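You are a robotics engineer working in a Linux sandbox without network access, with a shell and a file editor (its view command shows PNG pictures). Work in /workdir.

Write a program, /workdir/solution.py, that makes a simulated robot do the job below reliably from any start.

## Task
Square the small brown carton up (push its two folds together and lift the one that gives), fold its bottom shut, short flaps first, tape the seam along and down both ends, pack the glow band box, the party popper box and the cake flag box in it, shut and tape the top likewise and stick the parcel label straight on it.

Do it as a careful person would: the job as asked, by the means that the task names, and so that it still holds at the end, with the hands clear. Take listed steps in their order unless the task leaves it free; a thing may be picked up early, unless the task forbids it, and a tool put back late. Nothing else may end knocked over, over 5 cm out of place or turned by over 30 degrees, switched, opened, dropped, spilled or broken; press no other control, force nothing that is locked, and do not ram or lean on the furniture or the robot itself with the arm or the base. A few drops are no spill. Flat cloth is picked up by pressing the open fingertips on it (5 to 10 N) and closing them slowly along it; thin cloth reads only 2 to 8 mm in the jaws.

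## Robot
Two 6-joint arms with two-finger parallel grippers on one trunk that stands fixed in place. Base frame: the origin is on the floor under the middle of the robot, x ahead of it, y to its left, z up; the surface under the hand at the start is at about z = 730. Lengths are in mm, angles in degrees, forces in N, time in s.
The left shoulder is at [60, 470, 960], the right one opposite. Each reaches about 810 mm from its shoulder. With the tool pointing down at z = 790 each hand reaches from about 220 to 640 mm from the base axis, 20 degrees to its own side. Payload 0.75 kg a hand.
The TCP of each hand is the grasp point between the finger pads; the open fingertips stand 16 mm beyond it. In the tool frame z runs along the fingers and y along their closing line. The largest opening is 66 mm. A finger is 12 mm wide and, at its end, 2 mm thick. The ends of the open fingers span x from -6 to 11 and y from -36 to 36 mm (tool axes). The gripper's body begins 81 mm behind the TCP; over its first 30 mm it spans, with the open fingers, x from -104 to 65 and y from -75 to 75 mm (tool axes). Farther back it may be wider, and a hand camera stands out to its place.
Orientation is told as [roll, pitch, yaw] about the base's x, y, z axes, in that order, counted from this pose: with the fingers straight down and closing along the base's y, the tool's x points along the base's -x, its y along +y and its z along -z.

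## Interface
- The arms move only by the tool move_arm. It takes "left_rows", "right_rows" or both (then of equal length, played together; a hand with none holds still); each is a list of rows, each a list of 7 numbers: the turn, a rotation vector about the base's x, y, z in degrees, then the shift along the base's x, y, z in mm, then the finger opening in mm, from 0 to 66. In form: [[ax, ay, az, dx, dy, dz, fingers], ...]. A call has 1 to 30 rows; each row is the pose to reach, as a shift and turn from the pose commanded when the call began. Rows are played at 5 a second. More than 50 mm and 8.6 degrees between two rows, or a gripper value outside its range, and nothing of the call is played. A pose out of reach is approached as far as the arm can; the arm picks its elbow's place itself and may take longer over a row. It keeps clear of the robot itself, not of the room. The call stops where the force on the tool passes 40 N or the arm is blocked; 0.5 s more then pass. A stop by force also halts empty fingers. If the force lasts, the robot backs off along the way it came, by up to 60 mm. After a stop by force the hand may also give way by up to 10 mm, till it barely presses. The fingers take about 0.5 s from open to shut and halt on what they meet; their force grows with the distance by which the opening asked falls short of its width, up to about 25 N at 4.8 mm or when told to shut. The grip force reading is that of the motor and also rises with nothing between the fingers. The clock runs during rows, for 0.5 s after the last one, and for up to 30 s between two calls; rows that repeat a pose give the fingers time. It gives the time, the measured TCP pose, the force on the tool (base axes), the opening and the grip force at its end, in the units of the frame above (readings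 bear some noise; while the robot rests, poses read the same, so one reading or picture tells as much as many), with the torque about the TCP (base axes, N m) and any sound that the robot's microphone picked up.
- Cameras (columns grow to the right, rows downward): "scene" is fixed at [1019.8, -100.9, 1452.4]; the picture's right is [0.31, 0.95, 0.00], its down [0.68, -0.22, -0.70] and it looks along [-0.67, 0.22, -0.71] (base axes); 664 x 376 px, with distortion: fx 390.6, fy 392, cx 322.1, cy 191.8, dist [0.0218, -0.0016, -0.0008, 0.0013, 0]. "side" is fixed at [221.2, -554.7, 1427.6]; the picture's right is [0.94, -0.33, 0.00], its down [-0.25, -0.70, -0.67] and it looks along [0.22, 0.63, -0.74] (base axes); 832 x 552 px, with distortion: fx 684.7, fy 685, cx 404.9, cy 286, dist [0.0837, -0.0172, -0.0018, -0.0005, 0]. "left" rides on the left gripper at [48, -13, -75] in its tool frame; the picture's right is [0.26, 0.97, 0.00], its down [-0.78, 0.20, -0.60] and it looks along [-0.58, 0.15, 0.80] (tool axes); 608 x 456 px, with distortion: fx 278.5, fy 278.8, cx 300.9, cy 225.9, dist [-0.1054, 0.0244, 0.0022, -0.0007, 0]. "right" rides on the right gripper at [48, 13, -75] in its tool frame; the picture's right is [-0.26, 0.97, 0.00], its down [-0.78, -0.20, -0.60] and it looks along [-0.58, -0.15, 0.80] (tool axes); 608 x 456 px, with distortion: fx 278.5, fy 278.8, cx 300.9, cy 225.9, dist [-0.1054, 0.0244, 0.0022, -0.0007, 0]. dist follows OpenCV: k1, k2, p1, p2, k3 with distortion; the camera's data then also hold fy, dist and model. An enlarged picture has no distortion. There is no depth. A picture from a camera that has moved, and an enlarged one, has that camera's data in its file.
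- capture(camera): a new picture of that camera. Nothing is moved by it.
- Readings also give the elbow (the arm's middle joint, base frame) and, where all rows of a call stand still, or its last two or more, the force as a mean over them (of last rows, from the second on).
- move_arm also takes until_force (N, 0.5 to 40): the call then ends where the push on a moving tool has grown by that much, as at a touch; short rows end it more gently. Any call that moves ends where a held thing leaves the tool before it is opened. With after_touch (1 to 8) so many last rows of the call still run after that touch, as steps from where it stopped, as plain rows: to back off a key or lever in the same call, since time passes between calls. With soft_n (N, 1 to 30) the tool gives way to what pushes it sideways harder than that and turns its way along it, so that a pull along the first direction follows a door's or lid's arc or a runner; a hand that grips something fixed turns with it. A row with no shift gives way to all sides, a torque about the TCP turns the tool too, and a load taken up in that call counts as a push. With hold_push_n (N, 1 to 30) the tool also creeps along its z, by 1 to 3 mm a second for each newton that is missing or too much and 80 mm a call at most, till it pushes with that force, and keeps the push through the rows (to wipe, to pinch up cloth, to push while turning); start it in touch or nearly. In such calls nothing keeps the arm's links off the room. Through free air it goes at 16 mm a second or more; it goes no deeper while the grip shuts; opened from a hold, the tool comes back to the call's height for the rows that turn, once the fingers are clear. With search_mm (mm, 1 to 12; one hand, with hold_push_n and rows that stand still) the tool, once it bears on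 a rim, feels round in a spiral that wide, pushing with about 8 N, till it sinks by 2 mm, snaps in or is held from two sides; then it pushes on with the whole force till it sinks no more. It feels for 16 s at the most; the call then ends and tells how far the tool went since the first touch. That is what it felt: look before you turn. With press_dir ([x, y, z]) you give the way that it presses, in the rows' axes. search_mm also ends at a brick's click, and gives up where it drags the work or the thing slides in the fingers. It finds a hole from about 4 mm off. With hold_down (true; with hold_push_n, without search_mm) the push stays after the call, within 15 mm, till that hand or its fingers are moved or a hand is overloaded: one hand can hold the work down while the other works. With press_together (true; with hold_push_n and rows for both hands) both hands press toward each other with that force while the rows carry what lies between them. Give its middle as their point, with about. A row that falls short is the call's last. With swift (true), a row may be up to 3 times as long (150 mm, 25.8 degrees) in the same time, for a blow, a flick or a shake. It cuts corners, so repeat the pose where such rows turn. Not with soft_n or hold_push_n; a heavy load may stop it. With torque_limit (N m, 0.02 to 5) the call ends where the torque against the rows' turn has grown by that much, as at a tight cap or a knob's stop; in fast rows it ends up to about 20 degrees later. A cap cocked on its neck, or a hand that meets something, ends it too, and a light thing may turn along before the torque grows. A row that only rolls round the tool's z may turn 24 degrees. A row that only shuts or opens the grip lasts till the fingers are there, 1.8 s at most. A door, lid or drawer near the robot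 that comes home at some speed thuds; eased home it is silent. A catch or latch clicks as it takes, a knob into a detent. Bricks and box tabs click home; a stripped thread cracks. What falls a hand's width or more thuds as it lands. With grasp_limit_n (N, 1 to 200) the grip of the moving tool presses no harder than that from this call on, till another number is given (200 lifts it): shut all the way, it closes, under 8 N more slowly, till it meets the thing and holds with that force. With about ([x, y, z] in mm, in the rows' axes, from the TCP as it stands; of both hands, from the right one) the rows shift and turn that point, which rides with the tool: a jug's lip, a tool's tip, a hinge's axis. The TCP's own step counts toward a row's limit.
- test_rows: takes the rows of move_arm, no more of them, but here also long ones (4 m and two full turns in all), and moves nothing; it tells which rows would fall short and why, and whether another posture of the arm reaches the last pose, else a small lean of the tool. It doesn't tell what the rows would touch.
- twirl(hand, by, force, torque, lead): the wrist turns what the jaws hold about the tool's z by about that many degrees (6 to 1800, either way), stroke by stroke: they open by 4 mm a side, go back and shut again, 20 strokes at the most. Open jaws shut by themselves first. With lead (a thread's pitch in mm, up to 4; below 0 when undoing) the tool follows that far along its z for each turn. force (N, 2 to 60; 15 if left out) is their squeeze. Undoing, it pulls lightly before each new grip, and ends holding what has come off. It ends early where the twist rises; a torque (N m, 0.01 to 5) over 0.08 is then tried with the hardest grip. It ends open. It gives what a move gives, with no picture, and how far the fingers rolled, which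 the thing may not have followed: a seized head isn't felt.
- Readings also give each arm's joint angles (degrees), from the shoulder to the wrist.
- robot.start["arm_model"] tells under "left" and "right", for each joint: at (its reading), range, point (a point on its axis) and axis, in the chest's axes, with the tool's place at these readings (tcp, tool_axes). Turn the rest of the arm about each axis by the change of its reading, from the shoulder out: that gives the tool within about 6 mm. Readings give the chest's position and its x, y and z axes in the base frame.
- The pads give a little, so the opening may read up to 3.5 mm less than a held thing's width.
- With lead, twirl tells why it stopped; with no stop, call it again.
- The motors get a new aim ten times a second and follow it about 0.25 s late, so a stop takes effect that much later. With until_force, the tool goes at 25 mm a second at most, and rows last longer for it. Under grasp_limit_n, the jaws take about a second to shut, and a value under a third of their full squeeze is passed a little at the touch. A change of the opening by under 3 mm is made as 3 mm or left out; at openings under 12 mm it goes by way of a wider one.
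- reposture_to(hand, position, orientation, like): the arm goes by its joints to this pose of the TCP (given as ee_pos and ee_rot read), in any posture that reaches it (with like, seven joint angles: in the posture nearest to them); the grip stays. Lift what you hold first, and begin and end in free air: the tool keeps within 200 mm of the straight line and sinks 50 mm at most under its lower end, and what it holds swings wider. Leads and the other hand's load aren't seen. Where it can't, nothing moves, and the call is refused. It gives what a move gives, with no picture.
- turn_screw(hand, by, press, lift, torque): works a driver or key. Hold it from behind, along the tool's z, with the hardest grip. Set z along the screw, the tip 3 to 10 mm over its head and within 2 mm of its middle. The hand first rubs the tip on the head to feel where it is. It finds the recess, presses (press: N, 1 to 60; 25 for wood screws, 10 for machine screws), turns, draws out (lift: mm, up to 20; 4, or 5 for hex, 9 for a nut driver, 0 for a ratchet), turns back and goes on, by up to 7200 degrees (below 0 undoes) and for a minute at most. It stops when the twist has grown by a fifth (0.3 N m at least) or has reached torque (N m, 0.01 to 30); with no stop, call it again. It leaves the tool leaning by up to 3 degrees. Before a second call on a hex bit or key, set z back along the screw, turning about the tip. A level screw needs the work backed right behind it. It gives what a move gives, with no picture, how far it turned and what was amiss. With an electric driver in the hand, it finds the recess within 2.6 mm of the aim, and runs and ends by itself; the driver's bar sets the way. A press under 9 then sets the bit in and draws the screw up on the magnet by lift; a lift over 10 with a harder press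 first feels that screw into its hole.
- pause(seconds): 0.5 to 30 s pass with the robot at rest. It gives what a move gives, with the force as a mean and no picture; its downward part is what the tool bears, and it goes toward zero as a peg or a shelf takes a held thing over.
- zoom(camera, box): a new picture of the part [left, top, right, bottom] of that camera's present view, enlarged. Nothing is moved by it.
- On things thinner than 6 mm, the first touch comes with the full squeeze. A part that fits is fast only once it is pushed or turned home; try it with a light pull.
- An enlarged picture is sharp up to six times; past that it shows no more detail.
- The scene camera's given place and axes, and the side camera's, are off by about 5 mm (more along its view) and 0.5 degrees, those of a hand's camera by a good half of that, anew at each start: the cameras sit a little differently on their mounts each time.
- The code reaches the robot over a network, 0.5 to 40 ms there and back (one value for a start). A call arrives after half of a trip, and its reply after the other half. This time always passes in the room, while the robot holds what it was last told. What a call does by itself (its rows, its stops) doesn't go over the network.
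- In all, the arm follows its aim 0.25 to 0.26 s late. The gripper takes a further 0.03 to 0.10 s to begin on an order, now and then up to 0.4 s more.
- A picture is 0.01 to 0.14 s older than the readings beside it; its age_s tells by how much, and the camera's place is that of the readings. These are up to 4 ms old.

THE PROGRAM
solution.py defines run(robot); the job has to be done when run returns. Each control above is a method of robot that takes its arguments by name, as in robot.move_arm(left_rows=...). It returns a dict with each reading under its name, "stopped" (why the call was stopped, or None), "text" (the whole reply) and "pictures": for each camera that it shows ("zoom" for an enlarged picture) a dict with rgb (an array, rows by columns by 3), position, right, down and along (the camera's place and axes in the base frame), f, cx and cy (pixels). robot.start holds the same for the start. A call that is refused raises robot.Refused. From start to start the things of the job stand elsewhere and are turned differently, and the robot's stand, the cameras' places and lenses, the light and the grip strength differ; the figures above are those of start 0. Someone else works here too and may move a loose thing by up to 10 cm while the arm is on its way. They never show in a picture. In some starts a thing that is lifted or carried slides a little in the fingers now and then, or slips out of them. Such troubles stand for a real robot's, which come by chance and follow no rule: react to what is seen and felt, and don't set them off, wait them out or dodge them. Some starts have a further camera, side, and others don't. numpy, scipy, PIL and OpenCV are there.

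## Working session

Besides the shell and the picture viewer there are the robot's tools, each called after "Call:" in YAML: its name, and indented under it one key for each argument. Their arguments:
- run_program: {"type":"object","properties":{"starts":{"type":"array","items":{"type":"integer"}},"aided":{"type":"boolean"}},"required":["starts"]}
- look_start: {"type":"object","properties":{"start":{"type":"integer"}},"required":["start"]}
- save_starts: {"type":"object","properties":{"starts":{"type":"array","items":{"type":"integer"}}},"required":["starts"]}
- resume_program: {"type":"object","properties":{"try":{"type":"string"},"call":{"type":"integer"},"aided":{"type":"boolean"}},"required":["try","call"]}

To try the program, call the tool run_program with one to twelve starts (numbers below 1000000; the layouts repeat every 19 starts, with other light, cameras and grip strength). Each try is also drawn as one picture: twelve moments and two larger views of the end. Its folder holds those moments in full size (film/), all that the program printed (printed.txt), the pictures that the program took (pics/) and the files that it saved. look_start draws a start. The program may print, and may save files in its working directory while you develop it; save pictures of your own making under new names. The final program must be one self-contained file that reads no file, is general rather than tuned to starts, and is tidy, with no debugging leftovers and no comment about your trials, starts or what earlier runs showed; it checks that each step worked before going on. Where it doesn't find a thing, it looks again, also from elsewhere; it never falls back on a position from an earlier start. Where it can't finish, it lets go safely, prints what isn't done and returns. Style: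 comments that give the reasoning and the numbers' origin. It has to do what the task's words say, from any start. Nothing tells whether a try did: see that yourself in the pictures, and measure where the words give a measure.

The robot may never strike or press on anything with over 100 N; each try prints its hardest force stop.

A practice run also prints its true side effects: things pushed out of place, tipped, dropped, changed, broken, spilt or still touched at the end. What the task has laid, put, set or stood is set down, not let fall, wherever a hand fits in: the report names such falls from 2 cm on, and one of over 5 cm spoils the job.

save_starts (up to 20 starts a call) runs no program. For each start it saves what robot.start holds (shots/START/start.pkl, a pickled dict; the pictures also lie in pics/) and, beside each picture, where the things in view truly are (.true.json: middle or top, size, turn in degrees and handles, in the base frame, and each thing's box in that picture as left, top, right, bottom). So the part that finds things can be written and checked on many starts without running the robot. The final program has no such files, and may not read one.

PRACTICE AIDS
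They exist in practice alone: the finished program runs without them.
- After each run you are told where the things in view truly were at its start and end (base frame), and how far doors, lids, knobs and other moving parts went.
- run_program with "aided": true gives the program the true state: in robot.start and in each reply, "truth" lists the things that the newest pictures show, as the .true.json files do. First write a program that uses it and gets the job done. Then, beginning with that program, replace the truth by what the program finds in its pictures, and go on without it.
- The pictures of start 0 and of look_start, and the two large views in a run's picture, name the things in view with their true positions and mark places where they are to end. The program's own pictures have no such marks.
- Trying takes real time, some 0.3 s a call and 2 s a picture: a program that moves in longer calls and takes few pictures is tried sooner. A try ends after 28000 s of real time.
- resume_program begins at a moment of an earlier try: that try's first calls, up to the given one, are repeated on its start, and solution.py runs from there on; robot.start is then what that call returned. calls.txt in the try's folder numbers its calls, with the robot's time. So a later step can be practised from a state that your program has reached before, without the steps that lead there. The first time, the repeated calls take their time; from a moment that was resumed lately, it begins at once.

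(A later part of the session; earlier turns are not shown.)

View /workdir/w/m1.png

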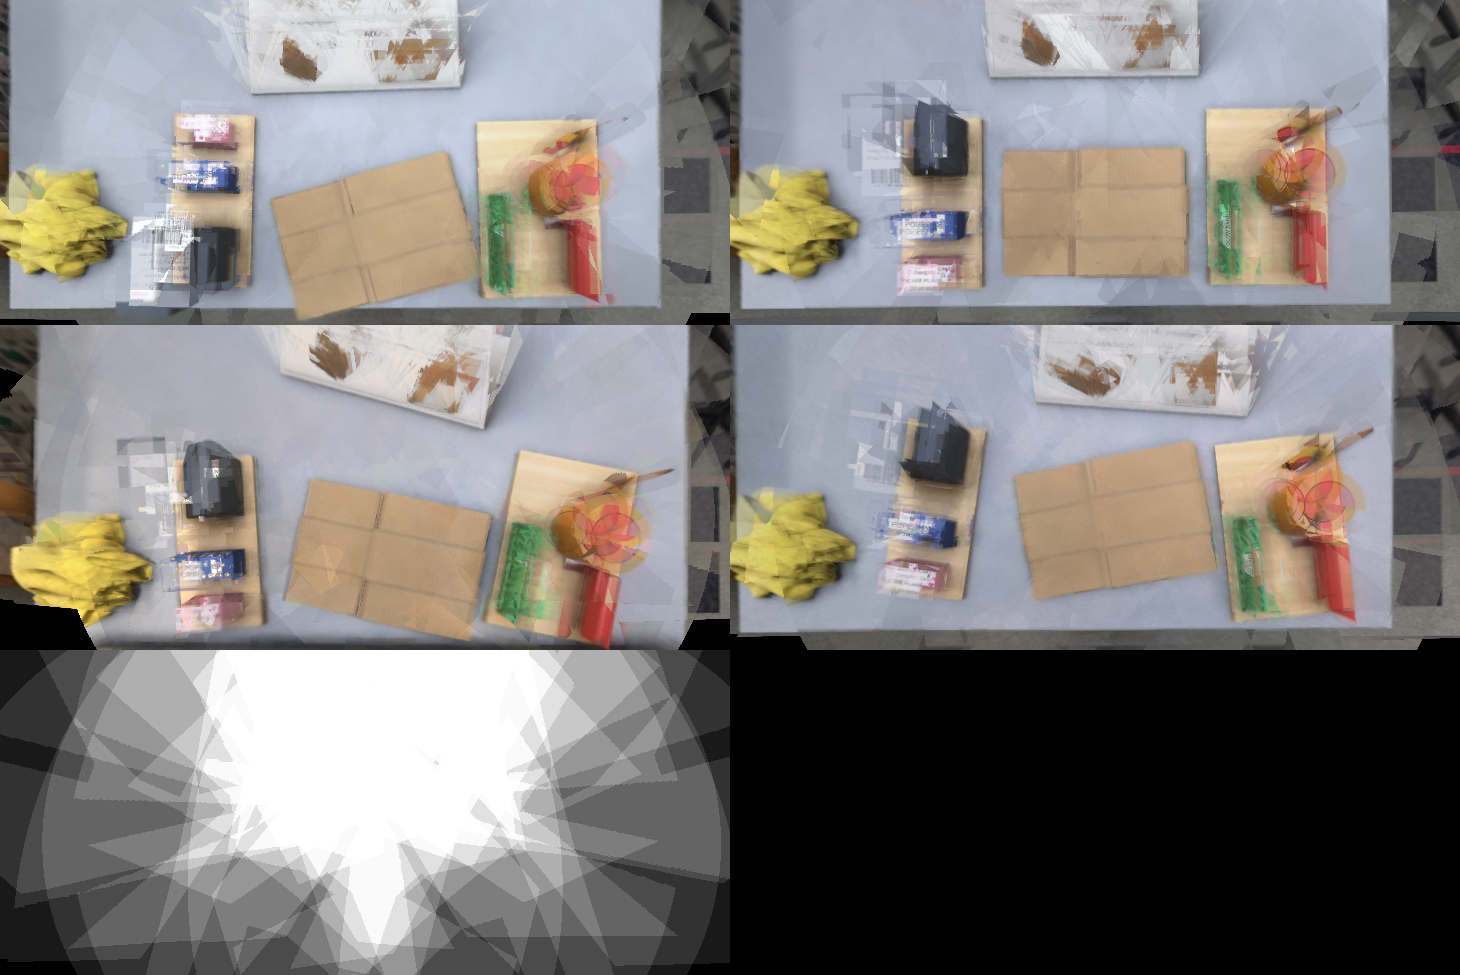

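```bash
cd /workdir; ls -la w; wc -l w/*.py
```

```text
total 5552
drwxr-xr-x 2 agent agent    4096 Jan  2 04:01 .
drwxr-xr-x 8 agent agent    4096 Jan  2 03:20 ..
-rw-r--r-- 1 agent agent     526 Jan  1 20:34 an1.py
-rw-r--r-- 1 agent agent    1807 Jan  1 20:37 an2.py
-rw-r--r-- 1 agent agent    1367 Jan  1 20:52 an3.py
-rw-r--r-- 1 agent agent    1152 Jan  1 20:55 an4.py
-rw-r--r-- 1 agent agent     574 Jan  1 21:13 an5.py
-rw-r--r-- 1 agent agent    1272 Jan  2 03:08 an6.py
-rw-r--r-- 1 agent agent     823 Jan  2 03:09 an7.py
-rw-r--r-- 1 agent agent    5787 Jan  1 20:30 base.py
-rw-r--r-- 1 agent agent    5749 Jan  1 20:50 bot.py
-rw-r--r-- 1 agent agent    1213 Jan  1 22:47 col.py
-rw-r--r-- 1 agent agent   11975 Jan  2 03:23 core.py
-rw-r--r-- 1 agent agent    2552 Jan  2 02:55 design.py
-rw-r--r-- 1 agent agent    3677 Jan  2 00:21 dev.py
-rw-r--r-- 1 agent agent    9803 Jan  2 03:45 dev2.py
-rw-r--r-- 1 agent agent    2776 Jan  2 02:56 dry.py
-rwxr-xr-x 1 agent agent     459 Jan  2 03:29 dry.sh
-rw-r--r-- 1 agent agent    4223 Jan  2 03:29 dry2.py
-rw-r--r-- 1 agent agent     838 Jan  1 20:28 e1.py
-rw-r--r-- 1 agent agent    1321 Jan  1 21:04 e10.py
-rw-r--r-- 1 agent agent    1778 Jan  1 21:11 e11.py
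-rw-r--r-- 1 agent agent    1151 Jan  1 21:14 e12.py
-rw-r--r-- 1 agent agent    1499 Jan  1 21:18 e13.py
-rw-r--r-- 1 agent agent     807 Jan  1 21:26 e14.py
-rw-r--r-- 1 agent agent     867 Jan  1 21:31 e15.py
-rw-r--r-- 1 agent agent     230 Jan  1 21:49 e16.py
-rw-r--r-- 1 agent agent     938 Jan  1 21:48 e17.py
-rw-r--r-- 1 agent agent     440 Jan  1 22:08 e18.py
-rw-r--r-- 1 agent agent    1141 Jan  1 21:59 e19.py
-rw-r--r-- 1 agent agent    1491 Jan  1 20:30 e2.py
-rw-r--r-- 1 agent agent     823 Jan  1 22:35 e20.py
-rw-r--r-- 1 agent agent     887 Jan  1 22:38 e21.py
-rw-r--r-- 1 agent agent     751 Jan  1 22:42 e22.py
-rw-r--r-- 1 agent agent    1003 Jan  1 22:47 e23.py
-rw-r--r-- 1 agent agent    1287 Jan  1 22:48 e24.py
-rw-r--r-- 1 agent agent    1087 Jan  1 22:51 e25.py
-rw-r--r-- 1 agent agent    1103 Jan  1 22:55 e26.py
-rw-r--r-- 1 agent agent    1076 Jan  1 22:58 e27.py
-rw-r--r-- 1 agent agent     434 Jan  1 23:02 e28.py
-rw-r--r-- 1 agent agent    1089 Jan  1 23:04 e29.py
-rw-r--r-- 1 agent agent     865 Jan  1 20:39 e3.py
-rw-r--r-- 1 agent agent     754 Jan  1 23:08 e30.py
-rw-r--r-- 1 agent agent     337 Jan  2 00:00 e31.py
-rw-r--r-- 1 agent agent     898 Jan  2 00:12 e32.py
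-rw-r--r-- 1 agent agent     981 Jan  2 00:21 e33.py
-rw-r--r-- 1 agent agent     326 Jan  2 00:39 e34.py
-rw-r--r-- 1 agent agent    1079 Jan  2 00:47 e35.py
-rw-r--r-- 1 agent agent     184 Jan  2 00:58 e36.py
-rw-r--r-- 1 agent agent     731 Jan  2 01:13 e37.py
-rw-r--r-- 1 agent agent     479 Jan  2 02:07 e38.py
-rw-r--r-- 1 agent agent     319 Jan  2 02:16 e39.py
-rw-r--r-- 1 agent agent    1064 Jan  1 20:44 e4.py
-rw-r--r-- 1 agent agent     950 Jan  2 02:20 e40.py
-rw-r--r-- 1 agent agent     916 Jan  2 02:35 e41.py
-rw-r--r-- 1 agent agent     684 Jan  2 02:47 e42.py
-rw-r--r-- 1 agent agent    1203 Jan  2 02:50 e43.py
-rw-r--r-- 1 agent agent    1111 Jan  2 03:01 e44.py
-rw-r--r-- 1 agent agent     674 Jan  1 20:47 e5.py
-rw-r--r-- 1 agent agent     961 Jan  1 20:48 e6.py
-rw-r--r-- 1 agent agent    1037 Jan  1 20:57 e7.py
-rw-r--r-- 1 agent agent     778 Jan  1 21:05 e8.py
-rw-r--r-- 1 agent agent     999 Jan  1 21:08 e9.py
-rw-r--r-- 1 agent agent     311 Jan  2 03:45 ed.py
-rw-r--r-- 1 agent agent   10232 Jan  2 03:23 eye.py
-rw-r--r-- 1 agent agent    2088 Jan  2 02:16 fl.py
-rw-r--r-- 1 agent agent    2030 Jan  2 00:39 gl.py
-rw-r--r-- 1 agent agent    1027 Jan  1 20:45 gunlib.py
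-rw-r--r-- 1 agent agent   37706 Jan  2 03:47 job.py
-rwxr-xr-x 1 agent agent     335 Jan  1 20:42 last.sh
-rw-r--r-- 1 agent agent    1428 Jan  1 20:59 lay.py
-rw-r--r-- 1 agent agent 1324348 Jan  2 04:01 m1.png
-rw-r--r-- 1 agent agent 3920185 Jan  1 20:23 m2.png
-rwxr-xr-x 1 agent agent     211 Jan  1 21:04 mk.sh
-rwxr-xr-x 1 agent agent     243 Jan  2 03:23 mk2.sh
-rw-r--r-- 1 agent agent     651 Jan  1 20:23 mont.py
-rw-r--r-- 1 agent agent     651 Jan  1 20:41 ortho.py
-rw-r--r-- 1 agent agent    1618 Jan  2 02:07 pk.py
-rw-r--r-- 1 agent agent    1807 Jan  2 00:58 rl.py
-rw-r--r-- 1 agent agent   11255 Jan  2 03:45 room.py
-rw-r--r-- 1 agent agent    5243 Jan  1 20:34 sfm.py
-rw-r--r-- 1 agent agent    2417 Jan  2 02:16 sh.py
-rw-r--r-- 1 agent agent     836 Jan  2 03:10 t1.py
-rw-r--r-- 1 agent agent    1586 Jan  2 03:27 t2.py
-rw-r--r-- 1 agent agent     678 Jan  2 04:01 t3.py
-rw-r--r-- 1 agent agent    2569 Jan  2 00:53 tp.py
-rw-r--r-- 1 agent agent    2042 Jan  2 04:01 vz.py
    11 w/an1.py
    32 w/an2.py
    18 w/an3.py
    18 w/an4.py
     9 w/an5.py
    19 w/an6.py
    14 w/an7.py
   102 w/base.py
    93 w/bot.py
    16 w/col.py
   325 w/core.py
    35 w/design.py
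    54 w/dev.py
   148 w/dev2.py
    45 w/dry.py
    55 w/dry2.py
    15 w/e1.py
    20 w/e10.py
    26 w/e11.py
    16 w/e12.py
    19 w/e13.py
    10 w/e14.py
    11 w/e15.py
     5 w/e16.py
    18 w/e17.py
     7 w/e18.py
    20 w/e19.py
    31 w/e2.py
    11 w/e20.py
    13 w/e21.py
    11 w/e22.py
    13 w/e23.py
    18 w/e24.py
    17 w/e25.py
    16 w/e26.py
    17 w/e27.py
     6 w/e28.py
    17 w/e29.py
    15 w/e3.py
    12 w/e30.py
     7 w/e31.py
    14 w/e32.py
    16 w/e33.py
     6 w/e34.py
    17 w/e35.py
     4 w/e36.py
     9 w/e37.py
     6 w/e38.py
     7 w/e39.py
    14 w/e4.py
    11 w/e40.py
    11 w/e41.py
     8 w/e42.py
    12 w/e43.py
    14 w/e44.py
    10 w/e5.py
    18 w/e6.py
    17 w/e7.py
    15 w/e8.py
    14 w/e9.py
     4 w/ed.py
   190 w/eye.py
    36 w/fl.py
    32 w/gl.py
    13 w/gunlib.py
   729 w/job.py
    21 w/lay.py
    14 w/mont.py
    10 w/ortho.py
    20 w/pk.py
    26 w/rl.py
   241 w/room.py
    73 w/sfm.py
    33 w/sh.py
    14 w/t1.py
    23 w/t2.py
    10 w/t3.py
    42 w/tp.py
    25 w/vz.py
  3144 total
```

```bash
cd /workdir/w; cat core.py
```

```text
import itertools
import re
import numpy as np, cv2
from scipy.spatial.transform import Rotation
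from scipy.optimize import least_squares
from scipy import sparse
from scipy.spatial.distance import cdist
from scipy.sparse.csgraph import connected_components

HANDS = ('left', 'right')
SIDE = {'left': 1, 'right': -1}
OTHER = {'left': 'right', 'right': 'left'}
X, Y, Z = np.eye(3)
DOWN = np.diag([-1., 1, -1])
TABLE = 730.


class Trouble(Exception):
    """A step did not work."""


class Stopped(Trouble):
    """The robot ended a move early."""


class Dropped(Trouble):
    """What a hand carried has left it."""


def turn(vector):
    return Rotation.from_rotvec(np.asarray(vector, float), degrees=True).as_matrix()


def rotvec(R):
    return Rotation.from_matrix(R).as_rotvec(degrees=True)


def Rx(a):
    c, s = cos(a), sin(a)
    return np.array([[1, 0, 0], [0, c, -s], [0, s, c]])


def Ry(a):
    c, s = cos(a), sin(a)
    return np.array([[c, 0, s], [0, 1, 0], [-s, 0, c]])


def Rz(a):
    c, s = cos(a), sin(a)
    return np.array([[c, -s, 0], [s, c, 0], [0, 0, 1]])


def cos(a):
    return np.cos(np.radians(a))


def sin(a):
    return np.sin(np.radians(a))


def atan2(y, x):
    return np.degrees(np.arctan2(y, x))


def wrap(a, period=360.):
    return (a + period / 2) % period - period / 2


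def norm(v):
    return float(np.linalg.norm(v))


def unit(v):
    return np.asarray(v, float) / norm(v)


def vec(*values):
    return np.array(values, float)


def heading(az):
    return vec(cos(az), sin(az), 0)


def lean(az, tilt, roll=0.):
    return Rz(az) @ Ry(-tilt) @ DOWN @ Rz(roll)


def tip(place, R, at=(0, 0, 16)):
    """The TCP pose that brings the point `at` of the tool to a place."""
    return place - R @ vec(*at), R


def tool(z, y):
    z = unit(z)
    y = unit(y - z * (z @ y))
    return np.column_stack([np.cross(y, z), y, z])


SIGN = {'left': -1, 'right': 1}
LIMITS = np.array([[-175, 175], [-104, 70], [2, 178], [-175, 175], [-105, 126], [-175, 175]], float)
STIFFNESS = np.array([3.6, 7., 5.5, 1.3, 2., .25])
UPPER, KINK, FORE, HAND = np.hypot(60, 300), atan2(60, 300), 300., 199.7


def shoulder(h):
    return vec(60, -470 * SIGN[h], 960)


def links(h, q):
    s = SIGN[h]
    upper = Rz(s * q[0]) @ Ry(q[1])
    fore = upper @ Ry(q[2])
    elbow = shoulder(h) + upper @ vec(60, 0, 300)
    wrist = elbow + FORE * fore[:, 2]
    R = fore @ Rz(s * q[3]) @ Ry(q[4]) @ Rz(s * q[5])
    return elbow, wrist, wrist + HAND * R[:, 2], R


def forward(h, q):
    return links(h, q)[2:]


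def inverse(h, p, R, near=None):
    s = SIGN[h]
    w = p - HAND * R[:, 2] - shoulder(h)
    c = (w @ w - UPPER ** 2 - FORE ** 2) / (2 * UPPER * FORE)
    if abs(c) > 1:
        return None
    bend, waist = np.degrees(np.arccos(c)), atan2(w[1], w[0])
    rise = atan2(np.hypot(w[0], w[1]), w[2]) - atan2(FORE * sin(bend), UPPER + FORE * c)
    M = (Rz(waist) @ Ry(rise + bend)).T @ R
    q = vec(s * waist, rise - KINK, bend + KINK, s * atan2(M[1, 2], M[0, 2]),
            np.degrees(np.arccos(np.clip(M[2, 2], -1, 1))), s * atan2(M[2, 1], -M[2, 0]))
    if near is None:
        return q
    return min((near + wrap(o - near) for o in (q, flip(q))), key=lambda o: np.abs(o - near).sum())


def flip(q):
    """The same tool pose with the wrist bent the other way."""
    return wrap(q * vec(1, 1, 1, 1, -1, 1) + vec(0, 0, 0, 180, 0, 180))


def solve(h, p, R, flipped=False):
    q = inverse(h, p, R)
    return flip(q) if flipped and q is not None else q


def wrench(force, at=(0, 0, 0)):
    return np.r_[force, np.cross(at, force) / 1000]


def give(h, q, push):
    if not np.any(push):
        return np.zeros(6)
    p, R = forward(h, q)
    moved = [forward(h, q + step) for step in np.eye(6) * .01]
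    levers = np.array([np.r_[(p1 - p) / 1000, np.radians(rotvec(R1 @ R.T))] for p1, R1 in moved]) / np.radians(.01)
    return levers @ push / STIFFNESS


def margin(q):
    return -180. if q is None else float(min((q - LIMITS[:, 0]).min(), (LIMITS[:, 1] - q).min()))


class Arms:
    def __init__(self, robot):
        self.robot, self.last = robot, robot.start
        self.offset = {h: np.zeros(6) for h in HANDS}
        self.friction = {h: np.ones(6) for h in HANDS}
        self.sag = {h: np.zeros(6) for h in HANDS}
        self.grip = {h: self.last[h + '_width'] for h in HANDS}
        self.load = dict.fromkeys(HANDS)
        self.aim, self.push, self.sent, self.sense, self.trim = {}, {}, {}, {}, {}
        self.heard = []
        for h in HANDS:
            self.adopt(h)

    def call(self, name, **arguments):
        try:
            self.last = getattr(self.robot, name)(**arguments)
        except self.robot.Refused as refusal:
            raise Trouble(f'the robot refused a move: {refusal}')
        self.heard += ' '.join(re.findall(r'heard: (.*)', self.last['text'])).replace(',', ' ').split()
        return self.last['stopped']

    def reading(self, h):
        coarse = np.delete(np.array(self.last[h + '_joint angles'], float), 2)
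        R = Rotation.from_euler('xyz', self.last[h + '_ee_rot'], degrees=True).as_matrix() @ DOWN
        fine = inverse(h, np.array(self.last[h + '_ee_pos'], float), R, coarse)
        return coarse if fine is None or np.abs(fine - coarse).max() > .5 else fine

    def joints(self, h):
        return self.reading(h) + self.offset[h]

    def pose(self, h):
        return forward(h, self.joints(h))

    def goal(self, h):
        return forward(h, self.aim[h])

    def error(self, h):
        return self.pose(h)[0] - self.goal(h)[0]

    def width(self, h):
        return self.last[h + '_width']

    def adopt(self, h):
        self.aim[h], self.sent[h] = self.joints(h), self.reading(h)
        self.sense[h], self.trim[h], self.push[h] = np.zeros(6), np.zeros(6), np.zeros(6)

    def correct(self, h, offset):
        self.aim[h], self.offset[h] = self.aim[h] + offset - self.offset[h], offset

    def lag(self, h, q, sense):
        out = np.hypot(*(links(h, q)[1] - shoulder(h))[:2])
        middle = vec(0, .11 + .0023 * out, .385, 0, .075, 0) + self.sag[h]
        band = vec(.205, .62 + .00077 * out, .505, .3, .295, .3) * self.friction[h]
        return middle - sense * band + self.trim[h]

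    def gauge(self):
        home, lags, model = dict(self.aim), [], []
        for side in (1, -1):
            self.play([{h: (home[h] + side * t, self.grip[h], np.zeros(6)) for h in HANDS}
                       for t in (-1, -.5, 0, .5, 1, 1.3, 1.5, 1.5)])
            lags.append({h: self.reading(h) - self.sent[h] for h in HANDS})
            model.append({h: self.lag(h, self.aim[h], side) for h in HANDS})
        for h in HANDS:
            self.friction[h] *= np.clip((lags[1][h] - lags[0][h]) / (model[1][h] - model[0][h]), .4, 2)
            self.sag[h] += np.clip((lags[0][h] + lags[1][h] - model[0][h] - model[1][h]) / 2, -.4, .4)

    def jump(self, h, q):
        sense, self.trim[h] = np.sign(q - self.aim[h]), np.zeros(6)
        sent = q - self.offset[h] - self.lag(h, q, sense)
        p, R = forward(h, sent)
        stopped = self.call('reposture_to', hand=h, position=p.tolist(), like=np.insert(sent, 2, 0).tolist(),
                            orientation=Rotation.from_matrix(R @ DOWN).as_euler('xyz', degrees=True).tolist())
        self.aim[h], self.sent[h], self.sense[h] = q, sent, sense
        if stopped or np.abs(self.joints(h) - q).max() > 6:
            self.adopt(h)
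            raise Stopped(f'the {h} arm did not take its posture')

    def plan(self, way, step, twist):
        hands = [h for h in HANDS if any(h in stop for stop in way)]
        now = {h: (*self.goal(h), self.grip[h], self.push[h]) for h in hands}
        q, rows = dict(self.aim), []
        for stop in way:
            to = {h: [a if b is None else b for a, b in zip(now[h], (*stop.get(h, ()), *[None] * 4))] for h in hands}
            for h in hands:
                to[h][3] = to[h][3] if len(to[h][3]) == 6 else wrench(to[h][3])
            spin = {h: rotvec(to[h][1] @ now[h][1].T) for h in hands}
            count = int(max(max(norm(to[h][0] - now[h][0]) / step, norm(spin[h]) / twist,
                                norm(to[h][3] - now[h][3]) / 4) for h in hands) - 1e-6) + 1
            for t in np.arange(1, count + 1) / count:
                for h in hands:
                    p = now[h][0] + t * (to[h][0] - now[h][0])
                    q[h] = inverse(h, p, turn(t * spin[h]) @ now[h][1], q[h])
                    if q[h] is None or margin(q[h] - self.offset[h]) < 1:
                        raise Trouble(f'the {h} arm does not reach {np.round(p)}')
                rows.append({h: (q[h], *(now[h][k] + t * (to[h][k] - now[h][k]) for k in (2, 3))) for h in hands})
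            now = to
        return rows

    def play(self, rows, **options):
        hands = list(rows[0])
        sent, sense, steps = dict(self.sent), dict(self.sense), []
        wish = {h: self.aim[h] + give(h, self.aim[h], self.push[h]) for h in hands}
        for row in rows:
            before = dict(sent)
            for h, (q, _, push) in row.items():
                q = q + give(h, q, push)
                sense[h] = np.clip(sense[h] + (q - wish[h]) / .05, -1, 1)
                wish[h], sent[h] = q, q - self.offset[h] - self.lag(h, q, sense[h])
            ends = [(forward(h, before[h]), forward(h, sent[h])) for h in hands]
            parts = int(max(max(norm(b[0] - a[0]) / 48, norm(rotvec(b[1] @ a[1].T)) / 8.3) for a, b in ends)) + 1
            for t in np.arange(1, parts + 1) / parts:
                steps.append({h: (before[h] + t * (sent[h] - before[h]), sense[h], *row[h]) for h in hands})
        held = {h: (self.sent[h], self.sense[h], self.aim[h], self.grip[h], self.push[h]) for h in HANDS}
        for _ in range(len(steps) // 30 + 6):
            batch, arguments = steps[:30], {}
            for h in batch[0]:
                p0, R0 = forward(h, self.sent[h])
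                poses = [(*forward(h, s[h][0]), s[h][3]) for s in batch]
                arguments[h + '_rows'] = [np.r_[rotvec(R @ R0.T), p - p0, np.clip(g, 0, 66)].tolist() for p, R, g in poses]
            stopped = self.call('move_arm', **arguments, **options)
            if stopped:
                for h in HANDS:
                    self.adopt(h)
                if 'left the tool' not in stopped:
                    raise Stopped(stopped)
                if any(self.load[h] is not None and self.width(h) < 8 for h in HANDS):
                    raise Dropped(stopped)
                row = re.search(r'row (\d+)', stopped)
                steps = [{**held, **s} for s in steps[min(int(row.group(1)) if row else 1, len(steps)) - 1:]]
                continue
            for h in batch[0]:
                self.sent[h], self.sense[h], self.aim[h], self.grip[h], self.push[h] = batch[-1][h]
            steps = steps[30:]
            if not steps:
                return
        raise Stopped('the move was ended again and again')

    def move(self, way, step=40., twist=7., **options):
        self.play(self.plan(way, step, twist), **options)

    def go(self, h, p=None, R=None, g=None, push=None, **options):
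        self.move([{h: (p, R, g, push)}], **options)

    def shift(self, h, by, **options):
        self.go(h, self.goal(h)[0] + by, **options)

    def settle(self, *hands, within=.7, tries=2):
        for _ in range(tries):
            back, there = {}, {}
            for h in hands:
                if within < norm(self.error(h)) < 8:
                    miss = self.aim[h] - self.joints(h)
                    side = np.where(self.sense[h] < 0, -1., 1.)
                    again = (miss * side < -.03) | (np.abs(self.sense[h]) < 1)
                    self.trim[h] = self.trim[h] - np.clip(miss, -.6, .6)
                    back[h] = (self.aim[h] - .4 * side * again, self.grip[h], self.push[h])
                    there[h] = (self.aim[h], self.grip[h], self.push[h])
            if back:
                self.play([back, back, there])
```

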